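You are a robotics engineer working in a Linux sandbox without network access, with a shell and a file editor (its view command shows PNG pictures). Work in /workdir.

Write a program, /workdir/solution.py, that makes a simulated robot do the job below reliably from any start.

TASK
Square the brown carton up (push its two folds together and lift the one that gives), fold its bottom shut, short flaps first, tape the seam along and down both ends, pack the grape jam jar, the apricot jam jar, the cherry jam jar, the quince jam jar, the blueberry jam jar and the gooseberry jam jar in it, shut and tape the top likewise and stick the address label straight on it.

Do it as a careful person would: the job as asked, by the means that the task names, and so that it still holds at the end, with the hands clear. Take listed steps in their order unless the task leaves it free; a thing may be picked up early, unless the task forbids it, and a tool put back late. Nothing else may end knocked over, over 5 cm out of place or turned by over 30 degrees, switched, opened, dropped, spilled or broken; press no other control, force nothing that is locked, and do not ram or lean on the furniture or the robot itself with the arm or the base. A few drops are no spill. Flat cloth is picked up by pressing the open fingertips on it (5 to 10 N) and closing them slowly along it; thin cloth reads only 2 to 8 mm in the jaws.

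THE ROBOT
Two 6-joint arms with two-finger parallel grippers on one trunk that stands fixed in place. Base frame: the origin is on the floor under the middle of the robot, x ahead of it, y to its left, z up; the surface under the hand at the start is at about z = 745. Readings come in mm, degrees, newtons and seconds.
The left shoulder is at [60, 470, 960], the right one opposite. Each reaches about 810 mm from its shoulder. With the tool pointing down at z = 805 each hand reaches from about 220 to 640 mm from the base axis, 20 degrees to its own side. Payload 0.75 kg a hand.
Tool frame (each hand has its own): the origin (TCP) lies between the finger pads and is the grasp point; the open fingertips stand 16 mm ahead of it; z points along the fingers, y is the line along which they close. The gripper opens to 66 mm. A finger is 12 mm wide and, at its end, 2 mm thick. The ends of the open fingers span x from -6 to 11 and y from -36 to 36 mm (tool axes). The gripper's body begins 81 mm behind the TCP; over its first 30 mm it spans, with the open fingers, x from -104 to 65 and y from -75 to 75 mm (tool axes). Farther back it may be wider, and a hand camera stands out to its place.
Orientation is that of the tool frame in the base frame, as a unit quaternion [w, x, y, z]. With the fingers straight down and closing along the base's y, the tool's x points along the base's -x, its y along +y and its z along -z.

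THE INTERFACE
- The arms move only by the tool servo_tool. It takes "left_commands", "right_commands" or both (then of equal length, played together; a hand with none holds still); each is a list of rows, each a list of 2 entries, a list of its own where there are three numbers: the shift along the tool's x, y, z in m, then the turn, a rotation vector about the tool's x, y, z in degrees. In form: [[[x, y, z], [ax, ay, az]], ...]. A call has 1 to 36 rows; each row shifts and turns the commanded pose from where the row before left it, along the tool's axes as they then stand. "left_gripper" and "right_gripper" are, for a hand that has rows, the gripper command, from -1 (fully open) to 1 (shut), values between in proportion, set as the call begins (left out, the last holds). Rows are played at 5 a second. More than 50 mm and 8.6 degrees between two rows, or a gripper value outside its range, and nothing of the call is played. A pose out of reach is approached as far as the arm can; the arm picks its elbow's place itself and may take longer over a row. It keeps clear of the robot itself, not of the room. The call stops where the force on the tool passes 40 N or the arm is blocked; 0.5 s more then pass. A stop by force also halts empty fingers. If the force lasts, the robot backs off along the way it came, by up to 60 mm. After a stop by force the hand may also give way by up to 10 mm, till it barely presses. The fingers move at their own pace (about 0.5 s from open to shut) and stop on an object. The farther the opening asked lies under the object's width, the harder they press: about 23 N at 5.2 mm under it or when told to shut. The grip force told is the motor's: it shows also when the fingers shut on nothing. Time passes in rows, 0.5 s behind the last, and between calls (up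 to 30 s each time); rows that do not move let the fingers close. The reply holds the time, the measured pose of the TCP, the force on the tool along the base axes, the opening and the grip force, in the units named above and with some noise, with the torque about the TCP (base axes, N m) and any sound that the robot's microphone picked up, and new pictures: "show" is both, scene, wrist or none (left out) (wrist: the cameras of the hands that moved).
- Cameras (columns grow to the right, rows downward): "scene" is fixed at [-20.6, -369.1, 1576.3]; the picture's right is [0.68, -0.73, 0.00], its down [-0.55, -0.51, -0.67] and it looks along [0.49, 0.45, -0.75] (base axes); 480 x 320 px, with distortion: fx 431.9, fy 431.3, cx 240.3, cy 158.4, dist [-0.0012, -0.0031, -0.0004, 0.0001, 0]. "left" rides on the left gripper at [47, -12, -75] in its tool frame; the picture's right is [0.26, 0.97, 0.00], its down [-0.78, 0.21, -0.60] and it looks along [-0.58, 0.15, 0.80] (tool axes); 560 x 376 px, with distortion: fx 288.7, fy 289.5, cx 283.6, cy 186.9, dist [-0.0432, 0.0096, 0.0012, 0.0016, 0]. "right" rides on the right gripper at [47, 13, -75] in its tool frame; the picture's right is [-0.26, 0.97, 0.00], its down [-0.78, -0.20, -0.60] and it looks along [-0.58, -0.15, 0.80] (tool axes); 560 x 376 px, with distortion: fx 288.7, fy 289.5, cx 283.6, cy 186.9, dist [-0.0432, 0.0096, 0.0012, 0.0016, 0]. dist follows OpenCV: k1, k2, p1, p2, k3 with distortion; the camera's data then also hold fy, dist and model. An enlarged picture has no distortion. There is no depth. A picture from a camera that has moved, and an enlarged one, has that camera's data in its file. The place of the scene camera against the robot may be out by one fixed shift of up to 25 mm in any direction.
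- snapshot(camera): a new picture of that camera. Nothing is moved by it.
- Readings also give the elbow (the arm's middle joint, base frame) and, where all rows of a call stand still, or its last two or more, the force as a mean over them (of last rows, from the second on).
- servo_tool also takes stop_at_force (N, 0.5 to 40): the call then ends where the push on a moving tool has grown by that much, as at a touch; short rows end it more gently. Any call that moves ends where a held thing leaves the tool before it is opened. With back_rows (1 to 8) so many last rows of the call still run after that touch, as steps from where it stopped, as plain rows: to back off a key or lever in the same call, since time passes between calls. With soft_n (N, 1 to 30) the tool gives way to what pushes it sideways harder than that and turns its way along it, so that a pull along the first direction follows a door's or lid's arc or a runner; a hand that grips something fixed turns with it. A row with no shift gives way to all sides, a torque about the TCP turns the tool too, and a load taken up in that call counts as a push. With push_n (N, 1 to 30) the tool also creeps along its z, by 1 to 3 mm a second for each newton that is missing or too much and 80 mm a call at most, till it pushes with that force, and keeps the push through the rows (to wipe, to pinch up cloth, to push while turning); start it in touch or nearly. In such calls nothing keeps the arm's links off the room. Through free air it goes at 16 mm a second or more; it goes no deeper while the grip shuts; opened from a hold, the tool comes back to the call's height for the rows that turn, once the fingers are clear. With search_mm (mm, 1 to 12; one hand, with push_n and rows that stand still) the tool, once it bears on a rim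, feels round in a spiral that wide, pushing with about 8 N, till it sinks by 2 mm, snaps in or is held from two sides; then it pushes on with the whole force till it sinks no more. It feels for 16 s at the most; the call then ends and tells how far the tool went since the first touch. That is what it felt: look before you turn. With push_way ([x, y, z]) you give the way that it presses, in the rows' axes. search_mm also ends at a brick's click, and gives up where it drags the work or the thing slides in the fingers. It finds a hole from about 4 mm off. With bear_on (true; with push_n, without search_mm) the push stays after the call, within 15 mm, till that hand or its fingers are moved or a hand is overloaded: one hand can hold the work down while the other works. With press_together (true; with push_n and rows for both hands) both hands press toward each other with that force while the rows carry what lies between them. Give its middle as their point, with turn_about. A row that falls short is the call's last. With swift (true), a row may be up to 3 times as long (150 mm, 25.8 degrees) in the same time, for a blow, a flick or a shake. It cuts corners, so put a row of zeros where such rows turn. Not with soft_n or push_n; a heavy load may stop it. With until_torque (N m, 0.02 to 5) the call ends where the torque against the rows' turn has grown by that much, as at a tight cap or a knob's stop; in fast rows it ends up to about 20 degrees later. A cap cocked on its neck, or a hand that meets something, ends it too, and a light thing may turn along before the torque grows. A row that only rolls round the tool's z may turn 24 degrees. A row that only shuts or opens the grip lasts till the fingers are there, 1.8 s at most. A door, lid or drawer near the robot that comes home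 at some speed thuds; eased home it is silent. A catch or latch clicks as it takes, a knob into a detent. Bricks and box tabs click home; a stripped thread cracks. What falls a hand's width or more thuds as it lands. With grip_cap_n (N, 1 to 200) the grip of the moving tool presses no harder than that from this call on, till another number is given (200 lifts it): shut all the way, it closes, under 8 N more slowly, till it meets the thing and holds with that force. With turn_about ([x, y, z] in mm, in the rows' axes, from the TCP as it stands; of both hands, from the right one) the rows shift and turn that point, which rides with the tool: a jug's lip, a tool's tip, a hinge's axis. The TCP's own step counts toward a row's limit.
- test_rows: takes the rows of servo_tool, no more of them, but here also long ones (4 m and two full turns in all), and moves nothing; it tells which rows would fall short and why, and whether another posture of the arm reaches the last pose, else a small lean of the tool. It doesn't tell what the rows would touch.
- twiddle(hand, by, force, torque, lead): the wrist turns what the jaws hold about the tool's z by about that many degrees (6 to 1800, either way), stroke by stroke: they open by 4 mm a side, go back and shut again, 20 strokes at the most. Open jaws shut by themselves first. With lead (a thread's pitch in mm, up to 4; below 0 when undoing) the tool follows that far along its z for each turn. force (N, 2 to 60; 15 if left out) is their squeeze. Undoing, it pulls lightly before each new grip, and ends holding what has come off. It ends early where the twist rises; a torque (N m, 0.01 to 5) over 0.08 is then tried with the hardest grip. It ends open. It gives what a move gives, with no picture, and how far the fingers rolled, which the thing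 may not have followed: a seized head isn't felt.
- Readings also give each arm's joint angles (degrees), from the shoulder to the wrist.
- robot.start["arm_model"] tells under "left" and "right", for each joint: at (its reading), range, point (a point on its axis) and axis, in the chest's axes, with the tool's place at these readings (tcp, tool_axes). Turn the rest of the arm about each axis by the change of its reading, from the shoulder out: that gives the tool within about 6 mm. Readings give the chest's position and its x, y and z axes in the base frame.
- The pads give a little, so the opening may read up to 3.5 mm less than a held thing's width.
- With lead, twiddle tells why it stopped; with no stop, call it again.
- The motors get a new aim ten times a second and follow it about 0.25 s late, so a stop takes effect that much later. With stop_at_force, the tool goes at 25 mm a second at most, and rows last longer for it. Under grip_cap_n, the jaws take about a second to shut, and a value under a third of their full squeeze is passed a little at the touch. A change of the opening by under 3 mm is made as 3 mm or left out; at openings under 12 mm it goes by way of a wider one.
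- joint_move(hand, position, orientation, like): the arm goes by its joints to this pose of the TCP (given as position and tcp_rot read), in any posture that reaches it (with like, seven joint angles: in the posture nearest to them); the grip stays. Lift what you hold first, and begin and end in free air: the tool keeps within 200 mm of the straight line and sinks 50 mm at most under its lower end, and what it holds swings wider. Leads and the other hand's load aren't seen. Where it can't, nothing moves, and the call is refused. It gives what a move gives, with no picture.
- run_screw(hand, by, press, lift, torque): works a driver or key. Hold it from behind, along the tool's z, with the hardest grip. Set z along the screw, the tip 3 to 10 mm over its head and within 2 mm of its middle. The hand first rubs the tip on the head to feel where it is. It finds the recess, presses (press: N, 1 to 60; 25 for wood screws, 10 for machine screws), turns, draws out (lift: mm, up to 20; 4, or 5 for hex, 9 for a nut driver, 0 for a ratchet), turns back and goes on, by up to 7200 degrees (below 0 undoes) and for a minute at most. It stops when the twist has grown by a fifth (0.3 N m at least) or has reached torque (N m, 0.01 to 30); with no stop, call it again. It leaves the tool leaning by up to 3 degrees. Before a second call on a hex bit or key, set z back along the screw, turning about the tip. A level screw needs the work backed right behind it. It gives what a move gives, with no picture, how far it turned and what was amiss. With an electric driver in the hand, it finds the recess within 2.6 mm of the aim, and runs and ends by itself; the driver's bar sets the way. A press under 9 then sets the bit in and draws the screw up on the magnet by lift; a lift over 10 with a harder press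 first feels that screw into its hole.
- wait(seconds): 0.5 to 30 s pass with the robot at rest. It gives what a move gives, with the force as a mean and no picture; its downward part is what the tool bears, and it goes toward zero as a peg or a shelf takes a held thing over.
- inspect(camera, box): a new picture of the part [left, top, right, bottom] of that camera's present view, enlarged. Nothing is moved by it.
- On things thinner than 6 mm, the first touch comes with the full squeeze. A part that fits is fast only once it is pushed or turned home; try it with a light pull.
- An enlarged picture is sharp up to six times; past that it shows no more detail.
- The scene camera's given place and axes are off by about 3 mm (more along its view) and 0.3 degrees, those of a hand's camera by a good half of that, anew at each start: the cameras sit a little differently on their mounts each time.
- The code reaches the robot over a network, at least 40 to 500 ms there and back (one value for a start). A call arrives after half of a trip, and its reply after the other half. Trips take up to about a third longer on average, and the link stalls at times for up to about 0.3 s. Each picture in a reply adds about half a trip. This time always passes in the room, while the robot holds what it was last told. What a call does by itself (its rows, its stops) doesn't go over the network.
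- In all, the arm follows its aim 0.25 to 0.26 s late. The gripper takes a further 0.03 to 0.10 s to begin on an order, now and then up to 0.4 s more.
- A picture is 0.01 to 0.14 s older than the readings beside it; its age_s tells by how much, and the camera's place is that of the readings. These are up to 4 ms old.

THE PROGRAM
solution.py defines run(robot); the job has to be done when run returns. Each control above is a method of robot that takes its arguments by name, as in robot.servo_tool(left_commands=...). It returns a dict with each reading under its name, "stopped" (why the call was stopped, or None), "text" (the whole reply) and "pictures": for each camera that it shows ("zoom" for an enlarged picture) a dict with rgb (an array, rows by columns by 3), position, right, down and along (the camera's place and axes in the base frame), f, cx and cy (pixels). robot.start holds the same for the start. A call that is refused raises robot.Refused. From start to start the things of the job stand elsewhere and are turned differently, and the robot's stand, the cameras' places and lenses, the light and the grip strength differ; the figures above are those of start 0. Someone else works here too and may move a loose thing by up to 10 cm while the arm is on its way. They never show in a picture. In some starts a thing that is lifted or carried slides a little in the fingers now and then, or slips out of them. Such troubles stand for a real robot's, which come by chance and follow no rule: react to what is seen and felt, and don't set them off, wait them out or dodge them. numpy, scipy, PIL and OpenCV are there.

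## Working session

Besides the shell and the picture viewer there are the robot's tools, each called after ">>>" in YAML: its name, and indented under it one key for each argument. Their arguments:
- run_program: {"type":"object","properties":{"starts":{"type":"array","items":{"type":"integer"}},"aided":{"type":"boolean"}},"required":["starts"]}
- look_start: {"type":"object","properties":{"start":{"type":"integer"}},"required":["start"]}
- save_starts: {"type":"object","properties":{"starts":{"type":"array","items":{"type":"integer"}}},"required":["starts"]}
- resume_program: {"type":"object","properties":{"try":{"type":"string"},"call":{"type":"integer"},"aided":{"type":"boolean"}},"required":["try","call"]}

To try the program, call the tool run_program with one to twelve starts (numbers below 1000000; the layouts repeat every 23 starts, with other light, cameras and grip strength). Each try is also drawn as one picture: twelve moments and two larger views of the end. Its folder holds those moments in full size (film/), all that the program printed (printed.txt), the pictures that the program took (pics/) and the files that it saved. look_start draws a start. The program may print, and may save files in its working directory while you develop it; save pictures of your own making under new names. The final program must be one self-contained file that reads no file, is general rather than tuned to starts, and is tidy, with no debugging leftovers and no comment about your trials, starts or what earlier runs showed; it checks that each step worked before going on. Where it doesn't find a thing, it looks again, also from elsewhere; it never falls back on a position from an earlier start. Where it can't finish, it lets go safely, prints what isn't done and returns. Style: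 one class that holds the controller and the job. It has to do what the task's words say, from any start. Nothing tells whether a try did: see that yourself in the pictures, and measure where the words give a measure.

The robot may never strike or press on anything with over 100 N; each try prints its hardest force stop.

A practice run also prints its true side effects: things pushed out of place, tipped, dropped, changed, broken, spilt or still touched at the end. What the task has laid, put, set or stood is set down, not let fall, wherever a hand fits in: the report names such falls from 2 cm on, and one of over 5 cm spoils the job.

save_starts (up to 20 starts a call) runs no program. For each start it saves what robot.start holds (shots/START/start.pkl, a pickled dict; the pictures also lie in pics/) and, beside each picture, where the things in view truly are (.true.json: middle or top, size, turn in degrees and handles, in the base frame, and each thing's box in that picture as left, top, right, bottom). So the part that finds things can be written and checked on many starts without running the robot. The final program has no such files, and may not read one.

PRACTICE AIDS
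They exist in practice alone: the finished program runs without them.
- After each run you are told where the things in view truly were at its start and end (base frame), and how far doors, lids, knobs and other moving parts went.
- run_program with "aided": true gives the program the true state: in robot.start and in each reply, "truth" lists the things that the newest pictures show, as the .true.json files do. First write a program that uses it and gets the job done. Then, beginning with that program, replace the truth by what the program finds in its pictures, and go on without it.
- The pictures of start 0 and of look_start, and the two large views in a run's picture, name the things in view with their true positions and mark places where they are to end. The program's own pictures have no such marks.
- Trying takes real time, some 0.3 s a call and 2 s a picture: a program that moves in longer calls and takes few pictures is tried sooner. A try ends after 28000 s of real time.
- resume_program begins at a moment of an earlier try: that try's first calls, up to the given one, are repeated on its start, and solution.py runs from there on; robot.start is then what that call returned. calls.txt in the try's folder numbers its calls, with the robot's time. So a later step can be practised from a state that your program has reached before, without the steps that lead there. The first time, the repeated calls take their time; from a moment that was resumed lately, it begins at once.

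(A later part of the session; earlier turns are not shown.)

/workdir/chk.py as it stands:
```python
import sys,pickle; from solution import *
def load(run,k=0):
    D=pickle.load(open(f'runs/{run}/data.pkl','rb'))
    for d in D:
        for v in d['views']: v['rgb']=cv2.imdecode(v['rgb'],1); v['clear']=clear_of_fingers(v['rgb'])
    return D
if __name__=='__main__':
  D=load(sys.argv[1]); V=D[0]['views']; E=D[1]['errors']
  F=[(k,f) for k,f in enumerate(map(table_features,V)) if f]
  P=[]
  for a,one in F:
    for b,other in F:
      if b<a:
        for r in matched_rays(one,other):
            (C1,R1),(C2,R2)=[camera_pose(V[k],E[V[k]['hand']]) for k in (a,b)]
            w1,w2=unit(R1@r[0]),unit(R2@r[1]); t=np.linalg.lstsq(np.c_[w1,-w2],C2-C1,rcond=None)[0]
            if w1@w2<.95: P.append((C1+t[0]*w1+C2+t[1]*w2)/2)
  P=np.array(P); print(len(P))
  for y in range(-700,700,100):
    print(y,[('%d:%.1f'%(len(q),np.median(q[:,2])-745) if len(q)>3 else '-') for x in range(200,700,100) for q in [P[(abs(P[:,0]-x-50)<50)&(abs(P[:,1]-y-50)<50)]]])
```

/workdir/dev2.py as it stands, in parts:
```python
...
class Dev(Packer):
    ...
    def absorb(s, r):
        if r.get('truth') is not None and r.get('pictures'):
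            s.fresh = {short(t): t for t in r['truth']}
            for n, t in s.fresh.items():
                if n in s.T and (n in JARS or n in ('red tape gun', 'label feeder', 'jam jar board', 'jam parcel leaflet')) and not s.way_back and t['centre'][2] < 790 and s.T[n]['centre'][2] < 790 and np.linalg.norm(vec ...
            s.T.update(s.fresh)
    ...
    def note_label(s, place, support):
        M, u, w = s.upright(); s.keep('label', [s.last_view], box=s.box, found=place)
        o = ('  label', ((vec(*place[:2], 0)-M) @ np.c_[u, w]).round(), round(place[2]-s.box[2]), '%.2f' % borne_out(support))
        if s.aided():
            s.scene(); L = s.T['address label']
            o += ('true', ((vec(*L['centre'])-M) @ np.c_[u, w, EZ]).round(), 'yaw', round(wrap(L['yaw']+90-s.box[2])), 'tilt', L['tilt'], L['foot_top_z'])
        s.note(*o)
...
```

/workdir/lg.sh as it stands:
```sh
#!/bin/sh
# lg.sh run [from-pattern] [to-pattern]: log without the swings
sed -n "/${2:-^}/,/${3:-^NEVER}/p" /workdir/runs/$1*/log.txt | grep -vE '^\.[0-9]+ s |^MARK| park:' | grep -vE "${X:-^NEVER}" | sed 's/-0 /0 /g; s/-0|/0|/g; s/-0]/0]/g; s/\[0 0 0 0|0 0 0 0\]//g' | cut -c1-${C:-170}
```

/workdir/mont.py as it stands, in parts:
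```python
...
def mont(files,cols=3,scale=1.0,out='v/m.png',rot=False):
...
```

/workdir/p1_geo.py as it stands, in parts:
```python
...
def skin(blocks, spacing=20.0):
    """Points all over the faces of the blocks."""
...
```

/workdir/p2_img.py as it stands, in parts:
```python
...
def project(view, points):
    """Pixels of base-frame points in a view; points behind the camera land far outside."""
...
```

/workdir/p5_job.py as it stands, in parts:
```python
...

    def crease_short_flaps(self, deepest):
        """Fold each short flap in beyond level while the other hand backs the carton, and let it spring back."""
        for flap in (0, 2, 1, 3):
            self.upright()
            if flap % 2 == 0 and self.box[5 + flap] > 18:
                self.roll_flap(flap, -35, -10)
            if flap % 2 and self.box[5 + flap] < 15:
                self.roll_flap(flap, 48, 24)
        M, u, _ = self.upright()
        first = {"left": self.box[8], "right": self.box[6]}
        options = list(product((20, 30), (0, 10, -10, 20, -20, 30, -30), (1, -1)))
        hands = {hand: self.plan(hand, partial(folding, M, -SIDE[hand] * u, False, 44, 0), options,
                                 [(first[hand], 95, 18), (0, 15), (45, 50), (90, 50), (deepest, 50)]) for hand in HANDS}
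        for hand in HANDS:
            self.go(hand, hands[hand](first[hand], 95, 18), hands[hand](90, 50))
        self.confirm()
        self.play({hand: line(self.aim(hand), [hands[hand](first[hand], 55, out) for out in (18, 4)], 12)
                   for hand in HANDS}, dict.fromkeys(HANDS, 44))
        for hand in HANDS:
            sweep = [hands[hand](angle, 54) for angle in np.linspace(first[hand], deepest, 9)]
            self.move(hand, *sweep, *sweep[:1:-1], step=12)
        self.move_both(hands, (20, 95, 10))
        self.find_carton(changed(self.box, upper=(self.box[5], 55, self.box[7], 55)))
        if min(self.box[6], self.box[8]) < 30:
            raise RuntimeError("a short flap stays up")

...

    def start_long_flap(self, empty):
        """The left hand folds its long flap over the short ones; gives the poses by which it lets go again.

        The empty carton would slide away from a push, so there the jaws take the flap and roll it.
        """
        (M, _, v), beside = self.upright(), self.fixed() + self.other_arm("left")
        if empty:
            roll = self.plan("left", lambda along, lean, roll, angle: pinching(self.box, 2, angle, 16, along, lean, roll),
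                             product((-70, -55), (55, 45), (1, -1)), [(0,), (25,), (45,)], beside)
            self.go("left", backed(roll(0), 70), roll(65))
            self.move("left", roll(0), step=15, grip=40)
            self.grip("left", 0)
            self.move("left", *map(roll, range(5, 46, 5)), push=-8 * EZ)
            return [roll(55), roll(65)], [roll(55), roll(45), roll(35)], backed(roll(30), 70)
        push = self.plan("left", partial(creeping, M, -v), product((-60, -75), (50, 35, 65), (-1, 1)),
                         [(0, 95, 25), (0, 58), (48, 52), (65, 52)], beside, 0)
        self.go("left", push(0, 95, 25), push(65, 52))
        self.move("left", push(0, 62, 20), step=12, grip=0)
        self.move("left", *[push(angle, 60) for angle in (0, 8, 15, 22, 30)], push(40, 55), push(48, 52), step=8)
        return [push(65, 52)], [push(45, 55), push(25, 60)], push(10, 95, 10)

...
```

```bash
cd /workdir && awk '/BOX 326 22/,/BOX 320 6/' runs/118_start29/log.txt | grep -vE '^\.[0-9]+ s |park' | sed 's/_short_flaps//; s/start_long_flap/slf/; s/-0 /0 /g' | cut -c1-120; echo; awk '/BOX 323 10 y-31/,/BOX 325 5/' runs/118_start0/log.txt | grep -vE '^\.[0-9]+ s |park' | sed 's/_short_flaps//; s/start_long_flap/slf/; s/-0 /0 /g' | cut -c1-120
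```

```text
  BOX 326 22 y-35.3 r0 k88.7 [-3 55 -1 53|0 0 3 0] 0.89/378 err 4 -2 -1 0 1 -1 0 1 -1
.conf 324 23 y-33.5 r0 k85.9 [-2 56 0 55|0 0 3 0] 0.86/133
.463 p hold:1669 |l [283 80 925] e[0.4 -1.1 4.5] F[-1 3 0] w0
.464 p hold:1670 |r [332 0 930] e[3.3 -0.4 4.7] F[1 1 2] w66
.465 p hold:1671 |r [325 6 924] e[8.4 -2.9 2.4] F[5 6 4] w66
.466 p hold:1672 |l [254 103 1015] e[1.1 1.1 -0.4] F[0 1 -1] w0
.state 321 26 y-34.4 r0 k87.6 [-1 93 -1 54|0 0 3 0] z119 p0
.470 p slf:1687 |l [298 129 934] e[-1.3 0.2 -0.4] F[0 2 -2] w40
.471 p slf:1688 |l [298 129 934] e[-1.3 0.2 -0.4] F[-1 0 0] w2
.472 p slf:1689 |l [289 114 940] e[-1.4 -1.3 11.7] F[-6 10 17] w18
.state 316 17 y-33.9 r2 k87.1 [0 95 11 62|0 0 3 0] z120 p0
.474 p shut_flaps:1706 |r [320 6 995] e[1.4 -2.2 -0.2] F[-1 -3 -2] w66
.475 p shut_flaps:1707 |l [274 92 948] e[-13.5 -20.7 26.7] F[-6 7 27] w26
.state 308 0 y-32.8 r6 k87.0 [0 94 12 63|0 0 1 -4] z121 p0
.479 p shut_flaps:1718 |r [256 -54 986] e[-1.4 -0.4 0.6] F[0 -2 1] w0
.480 p shut_flaps:1719 |r [295 -1 954] e[-0.4 -0.6 0.4] F[-1 -2 -1] w0
.state 310 0 y-31.6 r5 k87.0 [0 94 13 64|0 0 3 -5] z120 p-0
.482 p shut_flaps:1721 |r [326 -19 933] e[-21.2 12.6 5 ] F[-5 4 17] w0
.state 311 0 y-29.8 r3 k87.1 [0 94 13 65|0 3 3 0] z119 p-0
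.484 p shut_flaps:1724 |l [282 107 937] e[-10.3 -11.5 6.8] F[-3 -2 4] w8
.485 p shut_flaps:1725 |l [287 111 937] e[-5.5 -7.4 6.8] F[-2 -2 3] w30
.486 p shut_flaps:1726 |l [235 137 967] e[0.6 1.1 0.3] F[0 2 -1] w30
.state 314 15 y-25.0 r7 k90.5 [-3 55 -2 54|0 1 3 0] z125 p0
.490 p shut_flaps:1736 |l [329 73 1032] e[-2.9 -0.8 2.7] F[-2 0 2] w66
.491 p shut_flaps:1737 |l [311 42 956] e[5.2 4.2 3.1] F[1 4 1] w66
.492 p shut_flaps:1738 |l [322 47 947] e[16.5 9.5 16.1] F[-5 16 29] w65
.state 318 7 y-24.8 r2 k89.7 [-7 55 5 57|0 3 3 0] z117 p0
.494 p shut_flaps:1740 |r [270 -39 1015] e[1.7 -0.5 0.1] F[1 2 0] w0
  BOX 320 6 y-27.2 r0 k90.7 [90 90 90 90|0 0 3 0] 0.58/270 err 5 3 -1 -2 1 91 35 85 33

  BOX 323 10 y-31.0 r0 k88.9 [2 56 -6 52|3 3 0 0] 0.79/411 err 1 -4 0 0 2 4 1 -5 -1
.conf 321 12 y-30.6 r0 k87.2 [-1 52 -3 53|3 3 0 1] 0.83/166
.309 p hold:1669 |l [276 64 924] e[0.5 -1.7 3.5] F[0 0 0] w0
.310 p hold:1670 |r [329 -12 930] e[2.3 -0.5 4.5] F[-1 -3 0] w66
.311 p hold:1671 |r [319 -6 921] e[5.2 -3.3 -0.8] F[2 0 3] w66
.312 p hold:1672 |l [245 86 1015] e[1.4 0.9 -0.4] F[0 -3 -1] w0
.state 321 15 y-30.7 r0 k87.2 [-2 96 -1 88|3 3 0 0] z119 p0
.316 p slf:1687 |l [287 116 934] e[-1.4 1 -0.9] F[-1 3 -1] w40
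.317 p slf:1688 |l [288 117 934] e[-0.4 1.9 -0.7] F[0 1 1] w2
.318 p slf:1689 |l [280 104 928] e[0.3 2.6 0.1] F[-1 4 6] w3
.state 320 14 y-30.8 r0 k87.2 [-1 96 42 88|3 3 0 0] z119 p0
.320 p shut_flaps:1706 |r [316 -6 994] e[0.1 -1.5 -0.9] F[-2 -3 -2] w66
.321 p shut_flaps:1707 |l [276 97 924] e[-1.9 -0.7 2.3] F[-2 6 12] w4
.state 317 9 y-32.2 r0 k87.3 [-1 89 57 86|3 3 0 -0] z121 p1
.325 p shut_flaps:1718 |r [261 -72 986] e[0.7 -1.3 0.1] F[-3 -6 -2] w0
.326 p shut_flaps:1719 |r [300 -14 961] e[6 -0.2 8.2] F[1 -1 4] w0
.state 322 13 y-31.6 r0 k88.3 [55 88 57 88|3 3 0 0] z120 p1
.328 p shut_flaps:1721 |r [329 -32 927] e[-18.7 9.9 -0.5] F[-6 1 10] w0
.state 322 10 y-32.7 r0 k89.3 [90 90 56 90|3 3 0 0] z119 p-0
.330 p shut_flaps:1724 |l [283 105 930] e[1.5 1.2 -0.3] F[2 1 0] w3
.331 p shut_flaps:1725 |l [283 105 930] e[1.5 1.2 -0.2] F[1 -3 -2] w30
.332 p shut_flaps:1726 |l [223 118 966] e[-0.2 0.2 -0.3] F[0 -3 0] w30
.state 323 10 y-32.9 r0 k91.4 [90 90 32 90|3 3 0 0] z119 p-0
.336 p shut_flaps:1736 |l [323 60 1037] e[-1.5 -2.3 7.7] F[-1 -2 5] w66
.337 p shut_flaps:1737 |l [306 25 959] e[3.9 0.4 6.2] F[-1 2 2] w66
.338 p shut_flaps:1738 |l [304 26 930] e[2.9 1.7 -0.9] F[1 2 15] w66
.state 323 9 y-32.9 r0 k91.6 [90 90 90 90|3 3 0 0] z119 p0
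.340 p shut_flaps:1740 |r [271 -55 1015] e[1 -0.6 0 ] F[0 0 0] w0
  BOX 325 5 y-33.2 r0 k92.8 [90 90 90 90|3 3 0 0] 0.83/184 err 2 -3 0 0 1 0 0 0 0
```

```bash
cd /workdir && C=150 ./lg.sh 118_start28 "sight_all label" "TROUBLE" | grep -v "^\.see sight_all [gacqb][^o]" | tail -14;  X='^\.[0-9]|^\.see|roller|^\.state|^\.conf' C=125 ./lg.sh 118_start21 "== 1" "TROUBLE set" | head -40; ls -d runs/*_start5 runs/*_start21
```

```text
.see sight_all leaflet 590 -13 -12 0.63/309 
calibrated 1887 0.61 [[-0.22, -0.23, -0.46, 1.21, 0.24, -1.76, -1.35, -0.22, 1.71, -0.01, -0.09, 0.01, -0.1, 0.49], [1.02, 0.19, 0.1, -3.38, -0.63, 3.
.see sight_all gooseberry 444 210 812 0.79/217 err 3 -2 0
.see sight_all tape gun 255 -511 0 0.78/131 err 2 -3 1
.see sight_all label 413 -291 -32 0.93/153 err 2 -4 0
.see sight_all board 345 225 19 0.44/560 
.see sight_all leaflet 591 -14 -12 0.66/311 
  BOX 365 -89 y-2.9 r90 k4.8  0.80/231 err -3 -2 1 0 3 0 0 0 0
== 1 squaring the carton up
GOAL [362.2 -69.  -15. ] 0
WAY 131 6 [([365.0, -75.0, -19.0], (90, 32, 32))]
.conf 369 -89 y-3.4 r90 k7.0  0.71/62
.51 p slide:1446 |l [340 53 764] e[0.1 2.3 2.4] F[4 -7 -4] w66 |r [320 -212 786] e[-5.3 15 25.1] F[-4 -2 4] w66 STOP stopped in row 7 (right hand): th
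TROUBLE slide:1446/move_both:999/play:982/check:951 stopped in row 7 (right hand): the force on the tool passed its limit at 46 N (the readings are fr
== 1 squaring the carton up
GOAL [367.4 -29.8  -5. ] 6
WAY 448 21 [([384.0, -32.0, 3.0], (90, 100, 100)), ([370.0, -32.0, -5.0], (90, 100, 66))]
  BOX 389 -30 y2.9 r90 k3.0  0.76/221 err 3 1 0 0 1 0 0 0 0
WAY 69 3 [([361.0, -30.0, -5.0], (90, 100, 66))]
  BOX 376 -27 y-4.9 r90 k2.7  0.79/241 err 5 1 0 0 1 0 0 0 0
WAY 67 2 [([362.0, -27.0, -5.0], (90, 100, 66))]
  BOX 374 -28 y-4.8 r90 k2.7  0.77/242 err 5 1 0 0 1 0 0 0 0
WAY 21 0 [([374.0, -28.0, -5.0], (90, -2, -2))]
  CONF 379 -26 y-4.4 r90 k8.1  0.75/58 err 11 2 1 0 6 0 0 0 0
  BOX 378 -20 y0.2 r90 k2.8  0.77/225 err 4 1 0 0 1 0 0 0 0
WAY 68 4 [([364.0, -34.0, -8.0], (90, 100, 66))]
  BOX 372 -28 y-4.4 r90 k2.3  0.78/240 err 6 1 1 0 0 0 0 0 0
WAY 21 0 [([372.0, -28.0, -4.0], (90, -2, -2))]
  CONF 376 -27 y-4.3 r90 k7.4  0.74/61 err 10 2 1 0 5 0 0 0 0
  BOX 373 -22 y-1.7 r90 k2.8  0.79/229 err 5 0 0 0 1 0 0 -1 0
WAY 67 2 [([373.0, -36.0, -2.0], (90, 100, 100))]
  BOX 367 -29 y-5.0 r90 k2.6  0.78/246 err 6 1 1 0 0 0 0 0 0
TROUBLE wrapped:2326/set_up:1592/open_up:1455/lay_out:1388 the flat carton won't slide into place call 156
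  state 362 -30 y-5.6 r90 k2.1  z6 p0
  BOX 368 -29 y-5.1 r90 k2.6  0.79/251 err 6 0 0 0 1 0 0 0 0
GOAL [367.4 -29.8  -5. ] 6
  CONF 369 -30 y-2.9 r90 k1.7  0.83/86 err 8 0 3 0 0 0 0 0 0
table -1.0
landed 3.3
  CONF 371 -31 y-3.1 r90 k1.0  0.83/46 err 6 4 1 0 -1 0 0 0 0
  BOX 344 -36 y-7.0 r90 k37.8 [-4 0 0 3|-3 -1 5 -5] 0.72/333 err 7 2 0 -1 0 0 1 -2 1
  CONF 344 -36 y-6.6 r90 k38.0 [-3 -2 0 3|-3 -1 6 -4] 0.72/228 err 7 2 1 0 0 -3 -2 -1 2
MOVED grape [380.0, 233.0, 783.0] [384.0, 252.0, 783.0] -81.0 -80.0 call 210
  BOX 353 89 y86.8 r0 k16.3  0.36/495 err 10 35 10 17 -26 0 1 -1 -1
  CONF 337 23 y86.8 r0 k13.4 [-1 1 -9 -2|0 0 0 0] 0.35/103 err -6 -31 10 17 -29 -1 2 0 -3
TROUBLE set_up:1597/square_up:1537/confirm:1337/check_place:1329 the carton isn't where it was call 230
runs/113_start5
runs/114_start21
runs/115_start21
runs/117_start21
runs/118_start21
```

View /workdir/runs/118_start28/film.png

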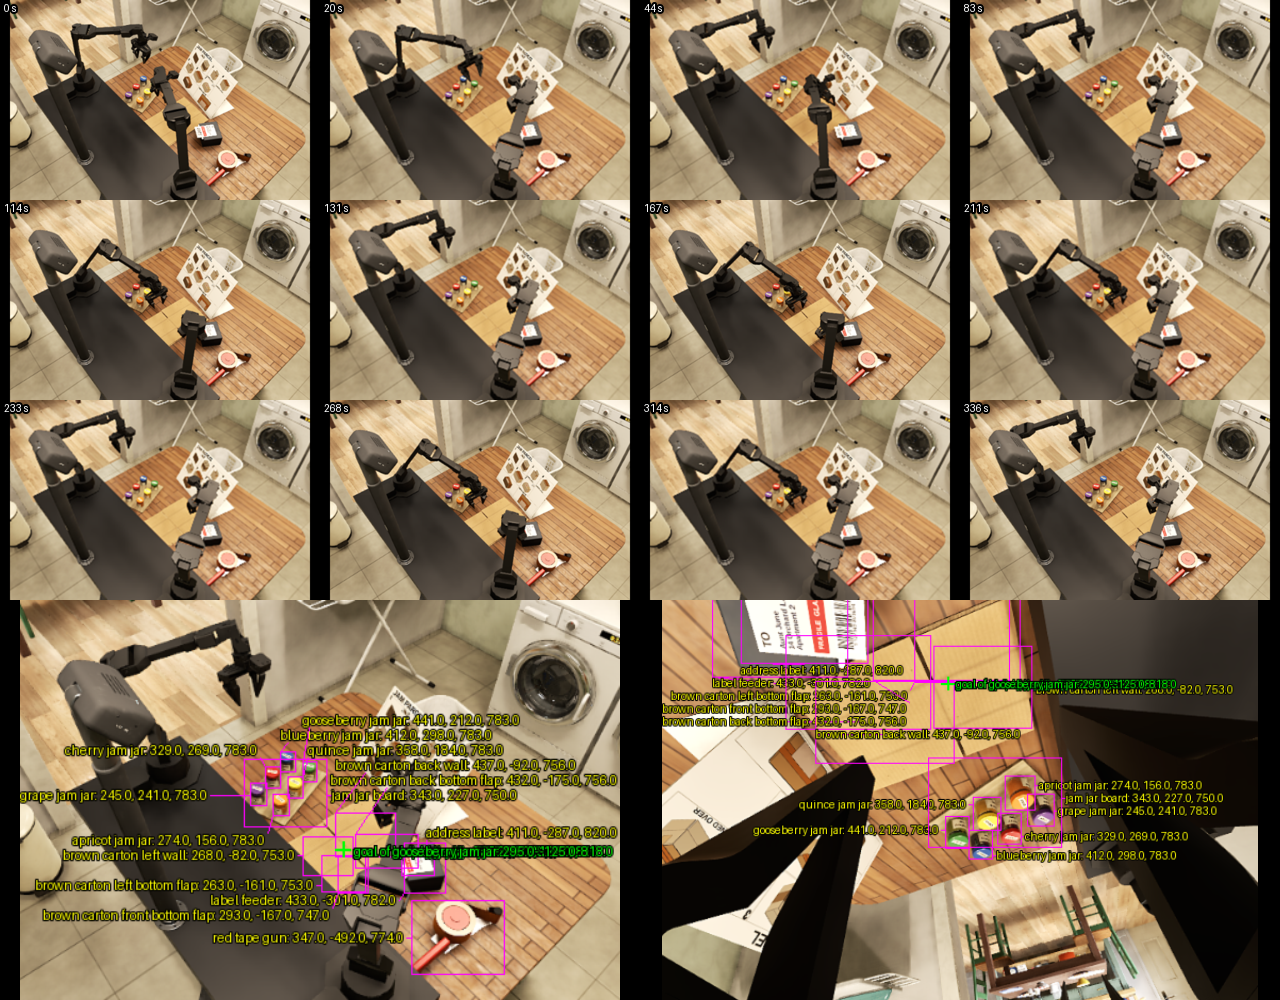

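```bash
cd /workdir && grep -E "^\.(4[5-9]|5[0-6]|6[3-8]) " runs/118_start28/log.txt | cut -c1-150; grep "^calib" runs/118_start28/log.txt | tail -1; sed -n 49,53p runs/118_start28/calls.txt | cut -c1-400; cat > t18.py <<'E'
from vt import *
D=load('118_start28'); d=[d for d in D if d.get('by')=='confirm'][0]
print([np.round(v['q']) for v in d['views']],[np.round(v['tool'][1],2) for v in d['views']][1])
im=cv2.imread('runs/118_start28/film/04_114s.png'); print(im.shape)
mont([v['rgb'][::-1,::-1,::-1].copy() for v in d['views']]+[cv2.resize(cv2.imread('runs/118_start28/film/'+f)[130:290,170:410],(560,376)) for f in ('04_114s.png','09_268s.png')],2,1)
E
python3 t18.py
```

```text
.46 s slide:1440 |l [341 53 806] e[1.1 1 4.9] F[-3 6 1] w66
.47 s slide:1440 |r [330 -223 808] e[4.3 4.1 6.9] F[1 0 6] w66
.51 p slide:1446 |l [340 53 764] e[0.1 2.3 2.4] F[4 -7 -4] w66 |r [320 -212 786] e[-5.3 15 25.1] F[-4 -2 4] w66 STOP stopped in row 7 (right hand): th
.53 p let_go:2125 |l [342 50 773] e[2 -2.9 9.4] F[3 -3 -5] w66
.54 p let_go:2129 |l [342 55 850] e[2.4 -4.4 16.3] F[0 1 -1] w66
.55 p let_go:2125 |r [322 -211 787] e[1.3 0.7 0.9] F[0 0 -5] w66
.56 p let_go:2129 |r [324 -218 859] e[5.1 0.6 3 ] F[2 2 -2] w66
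.63 s slide:1440 |r [330 -226 877] e[3.9 1.2 5.2] F[2 0 4] w66
.64 s slide:1440 |r [330 -224 809] e[3.6 3.7 7.2] F[0 2 6] w66
.68 p slide:1446 |l [340 52 767] e[0.8 1.4 5.8] F[4 -4 -4] w66 |r [321 -211 787] e[-5.3 15.9 25.4] F[-4 -1 4] w66 STOP stopped in row 7 (right hand): 
calibrated 1887 0.61 [[-0.22, -0.23, -0.46, 1.21, 0.24, -1.76, -1.35, -0.22, 1.71, -0.01, -0.09, 0.01, -0.1, 0.49], [1.02, 0.19, 0.1, -3.38, -0.63, 3.18, 0.81, 1.12, -0.12, -0.01, -0.09, 0.01, -0.14, -0.26]]
49 113.4 s snapshot
50 113.8 s snapshot
51 115.8 s servo_tool
52 115.9 s snapshot
53 117.6 s servo_tool
[array([ 54.,  36.,  87.,   5.,  51., 140.]), array([ 38.,  17., 122.,  14.,  36., 120.])] [[ 0.   1.   0. ]
 [ 1.  -0.   0.1]
 [ 0.1  0.  -1. ]]
(400, 640, 3)
```

View /workdir/v/m.png

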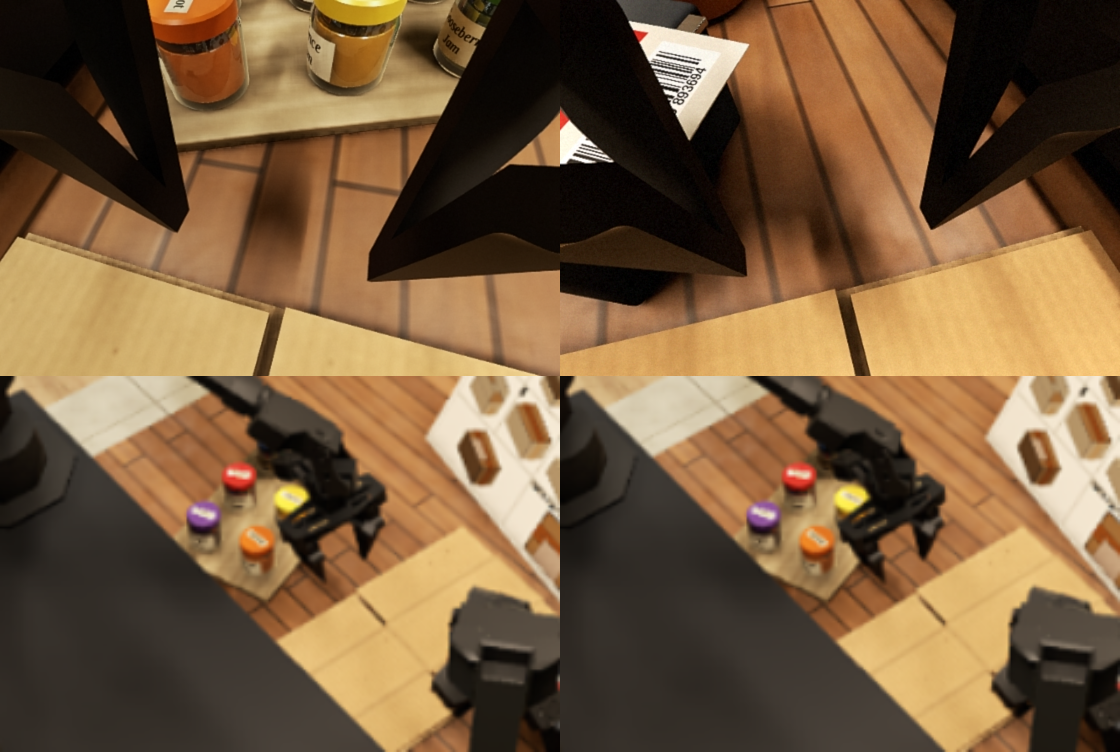

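```bash
cd /workdir && cat > t18.py <<'E'
from vt import *
D=load('118_start28'); d=[d for d in D if d.get('by')=='confirm'][0]; v=d['views'][1]
S=[d for d in D if d['kind']=='survey'][0]; print({k:S['true']['label feeder'][k] for k in ('size','centre','yaw','foot_top_z')}, d['things']['label'][0][0], v['tool'][0])
def draw(v,bl):
    im=v['rgb'][...,::-1].copy(); im=cv2.LUT(im,(255*(np.arange(256)/255)**.5).astype(np.uint8))
    for p in project(v,skin(bl,8)): cv2.circle(im,tuple(map(int,p)),0,(0,255,0),-1)
    return im[::-1,::-1].copy()
def edges(b):
    m,A,h=b; P=skin([b],3); L=abs((P-m)@A)>h-.1; return P[L.sum(1)>1]
ims=[]
for v in [v]+[S['views'][k] for k in (11,12,14)]:
    im=cv2.LUT(v['rgb'][...,::-1].copy(),(255*(np.arange(256)/255)**.5).astype(np.uint8))
    for p in project(v,edges(d['things']['label'][0])): cv2.circle(im,tuple(map(int,p)),0,(0,255,0),-1)
    ims.append(im[::-1,::-1].copy())
mont(ims,2,1)
E
python3 t18.py; grep -E "slide:" runs/113_start5/log.txt | head -8 | cut -c1-150;  grep -E "GOAL|WAY" runs/113_start5/log.txt
```

```text
{'size': [120.0, 118.0, 75.0], 'centre': [433.0, -301.0, 782.0], 'yaw': -122.0, 'foot_top_z': [745.0, 820.0]} [ 435.4 -304.4  782.5] [ 329.7 -223.2  808.2]
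```

View /workdir/v/m.png

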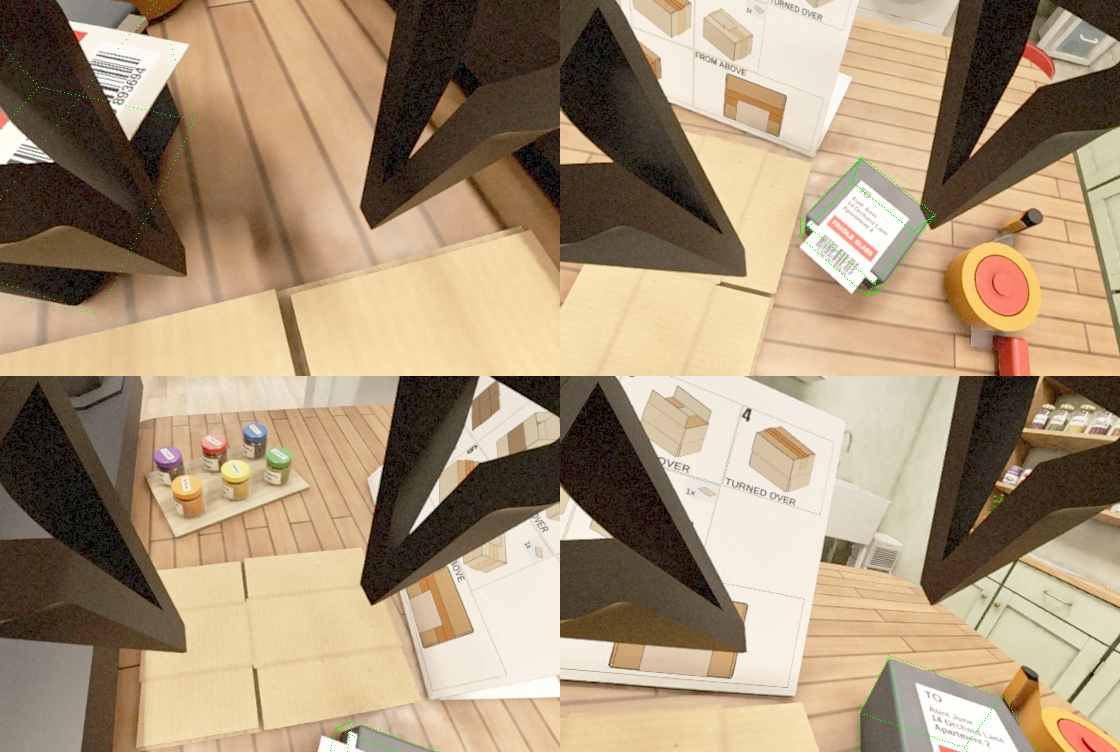

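```bash
cd /workdir && grep -E "sight_all apricot" runs/118_*/log.txt | cut -c10-90; awk '/== 10/,/== 11/' runs/118_start0/log.txt | grep -vE 'roller|park|^\.[0-9]+ p (run_tape|crease|roll_flap)' | grep -B22 -A22 TROUBLE | sed 's/-0 /0 /g' | cut -c1-140; cat dry.py
```

```text
start0/log.txt:.see sight_all apricot 351 389 812 0.66/127 err 3 -3 0
start0/log.txt:.see sight_all apricot 352 390 812 0.83/124 err 4 -2 0
start21/log.txt:.see sight_all apricot 385 147 812 0.86/227 err 4 4 0
start21/log.txt:.see sight_all apricot 385 146 812 0.86/235 err 4 3 0
start28/log.txt:.see sight_all apricot 278 157 812 0.86/148 err 4 1 0
start28/log.txt:.see sight_all apricot 277 154 812 0.88/149 err 3 -2 0
start29/log.txt:.see sight_all apricot 652 114 812 0.40/241 err 119 -315 0
start29/log.txt:.see sight_all apricot 642 91 812 0.32/241 err 109 -338 0
start29/log.txt:.see sight_all apricot 647 122 812 0.38/209 err 114 -307 0
start29/log.txt:.see sight_all apricot 641 87 812 0.35/209 err 108 -342 0
.936 p shut_flaps:1725 |l [302 95 913] e[1.2 1.6 -0.4] F[0 2 -1] w30
.937 p shut_flaps:1726 |l [312 109 952] e[-1 -0.6 0.3] F[0 -2 -1] w30
.state 331 12 y-35.2 r0 k88.5 [90 90 30 90|90 90 90 90] z50 p0
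.939 s shut_flaps:1735 |l [338 62 1103] e[1.5 1.7 -8.5] F[1 2 -4] w30
.940 s shut_flaps:1735 |l [340 60 970] e[3.6 -0.5 9 ] F[1 -1 4] w30
.941 p shut_flaps:1736 |l [340 60 969] e[3.5 -0.5 8.5] F[0 -1 1] w66
.942 p shut_flaps:1737 |l [314 25 890] e[4 0 6] F[0 0 4] w66
.943 p shut_flaps:1738 |l [312 28 861] e[2 3.2 -1.9] F[-1 4 14] w66
.state 331 12 y-35.4 r0 k88.6 [90 90 90 90|90 89 90 90] z50 p0
.945 p shut_flaps:1740 |r [273 -51 947] e[0.8 -0.3 0 ] F[1 1 -1] w0
  BOX 332 8 y-35.8 r0 k90.1 [90 90 90 90|90 89 90 90] 0.85/163 err 1 -4 0 0 1 0 0 0 0
MARK shut0 call 949 t1722 cpu235
.950 s look:1236 |r [312 -472 1003] e[2 0.5 4.2] F[1 0 4] w66
.see find tape gun 284 -470 -7 0.86/50 err -3 -1 0
.952 s take_gun:1768 |r [296 -472 825] e[2.5 -0.3 0.4] F[7 0 -3] w66
.953 p take_gun:1769 |r [313 -474 796] e[0.7 -0.6 0.4] F[0 1 0] w56
.see take_gun tape gun 284 -471 -7 0.72/58 err -3 -2 0
.955 p take_gun:1772 |r [332 -476 767] e[-0.4 -0.1 0.3] F[0 -1 -2] w56
.956 p take_gun:1773 |r [332 -478 768] e[0.4 -1.4 0.8] F[-1 0 0] w22
.957 p take_gun:1778 |r [335 -478 800] e[2.8 -1.6 3.3] F[-3 -1 0] w22
.958 p take_gun:1779 |r [331 -476 852] e[0 0.2 -0.1] F[1 -1 -7] w22
.959 p glide:1036 |r [374 -475 877] e[-74.7 -395.8 -247.4] F[-1 0 -2] w0 STOP stopped in row 8 (right hand): the held thing left the tool; t
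TROUBLE go:1148/glide:1036/play:982/check:951 stopped in row 8 (right hand): the held thing left the tool; the commanded pose is now the mea
  state 331 12 y-35.4 r0 k88.6 [84 89 84 89|90 90 90 90] z50 p0
.961 p let_go:2125 |r [375 -476 878] e[0.6 -0.6 1.6] F[0 -1 -4] w25
.962 p let_go:2129 |r [338 -467 928] e[2.1 1.5 2.7] F[2 3 -4] w25
.963 s look:1236 |r [305 -473 998] e[-2.4 1.3 -0.3] F[-7 1 -4] w25
.964 p look:1238 |r [305 -473 998] e[-2.6 1.2 -0.1] F[-1 0 0] w66
.see find tape gun 288 -494 7 0.87/50 err -3 -1 -1
.966 s look:1236 |r [324 -540 999] e[-3 2.6 0.4] F[-8 2 -3] w66
.see find tape gun 288 -494 7 0.87/100 err -3 -1 -1
.968 s take_gun:1768 |r [299 -493 825] e[2.6 -0.7 0.1] F[6 -2 -2] w66
.969 p take_gun:1769 |r [315 -489 796] e[-1.6 1.2 0 ] F[-3 1 -2] w56
.see take_gun tape gun 288 -495 7 0.70/61 err -3 -2 -1
.971 p settle:1016 |r [316 -489 796] e[0.2 0.8 -0.2] F[-1 1 -1] w56
.972 p take_gun:1772 |r [336 -486 768] e[0.7 1.3 1 ] F[0 2 4] w56
.973 p take_gun:1773 |r [336 -487 768] e[0.4 0.3 1.2] F[0 1 0] w22
.974 p take_gun:1778 |r [336 -488 797] e[0.1 -0.5 -0.4] F[0 -1 -5] w22
.975 p take_gun:1779 |r [335 -488 853] e[0.2 -0.5 1.1] F[0 -1 2] w22
.976 p glide:1036 |r [476 -144 1041] e[-1.6 0.4 -1.4] F[-8 -8 -6] w22
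.977 p glide:1036 |r [421 -47 1083] e[-1.2 1.4 -1 ] F[1 3 -4] w22
  seat [46.2 -4.5 37.5] 0.25 true [51.  4.  1.] 40.8
.984 p bear:1021 |r [403 -37 996] e[-2.7 2.5 1.4] F[5 -2 -5] w22
.985 p bear:1026 |r [399 -34 997] e[-1.8 2.4 2.6] F[4 -1 -4] w22
.986 p bear:1026 |r [397 -33 997] e[-1.2 1.5 2.6] F[5 -3 -4] w22
"""kinematic dry run of the dev build on layouts"""
import pickle,os,sys,json,glob,time,numpy as np
sys.path.insert(0,'/workdir')
import solution as S, lay
from scipy.spatial.transform import Rotation
def truth(s):
    if os.path.exists(f'/workdir/truth/{s}.pkl'): return pickle.load(open(f'/workdir/truth/{s}.pkl','rb'))
    T={}
    for f in glob.glob(f'/workdir/shots/{s}/pics/*.true.json'):
        for t in json.load(open(f))['things']: T[S.short(t)]=t
    L=lay.layout(s)
    T.setdefault('label feeder',dict(centre=L['feeder'][0],yaw=L['feeder'][1],size=[120,118,75]))
    T.setdefault('jam jar board',dict(centre=L['board'][0],yaw=L['board'][1],size=[270,180,10]))
    T.setdefault('jam parcel leaflet',dict(centre=[700,0],yaw=-90))
    T.setdefault('red tape gun',dict(handles=[[268,-425]],yaw=-7))
    for n in S.JARS: T.setdefault(n,dict(centre=L['J'][0]))
    return T
class Fake:
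    dry=True
    class Refused(Exception): pass
    def __init__(s,k): s.start=pickle.load(open(f'/workdir/shots/{k}/start.pkl','rb')); s.r=dict(s.start); s.b=None
    def reply(s,**a):
        b=s.b
        for h in S.HANDS:
            p,R=S.fk(S.AS_READ[h],b.q[h]); x,y,z,w=Rotation.from_matrix(R).as_quat()
            s.r.update({h+'_position':p,h+'_tcp_rot':[w,x,y,z],h+'_joint angles':np.insert(b.q[h],2,0)})
            if h+'_gripper' in a: s.r[h+'_gripper_width']=max(33*(1-a[h+'_gripper']),48 if 'packing the' in b.stage else 20 if 'gun' in sys._getframe(6).f_code.co_name+sys._getframe(5).f_code.co_name else 3)
        return dict(s.r,stopped=None,text='',pictures={})
    def __getattr__(s,k): return s.reply
def one(k):
    os.makedirs(f'/tmp/dry/{k}',exist_ok=True); os.chdir(f'/tmp/dry/{k}'); t=time.time()
    f=Fake(k); b=S.Dev(f); f.b=b; b.T=truth(k)
    try: b.work(); o='ok'
    except Exception as e:
        import traceback; b.note(traceback.format_exc()); o=f'FAIL {b.stage}: {e!r} '+'/'.join(f'{x.name}:{x.lineno}' for x in traceback.extract_tb(e.__traceback__)[2:])
    return f'{k} {o} calls {b.n} {time.time()-t:.0f}s'
if __name__=='__main__':
    from multiprocessing import Pool
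    with Pool(2) as p:
        for r in p.imap(one,[int(a) for a in sys.argv[1:]] or range(23)): print(r,flush=True)
```

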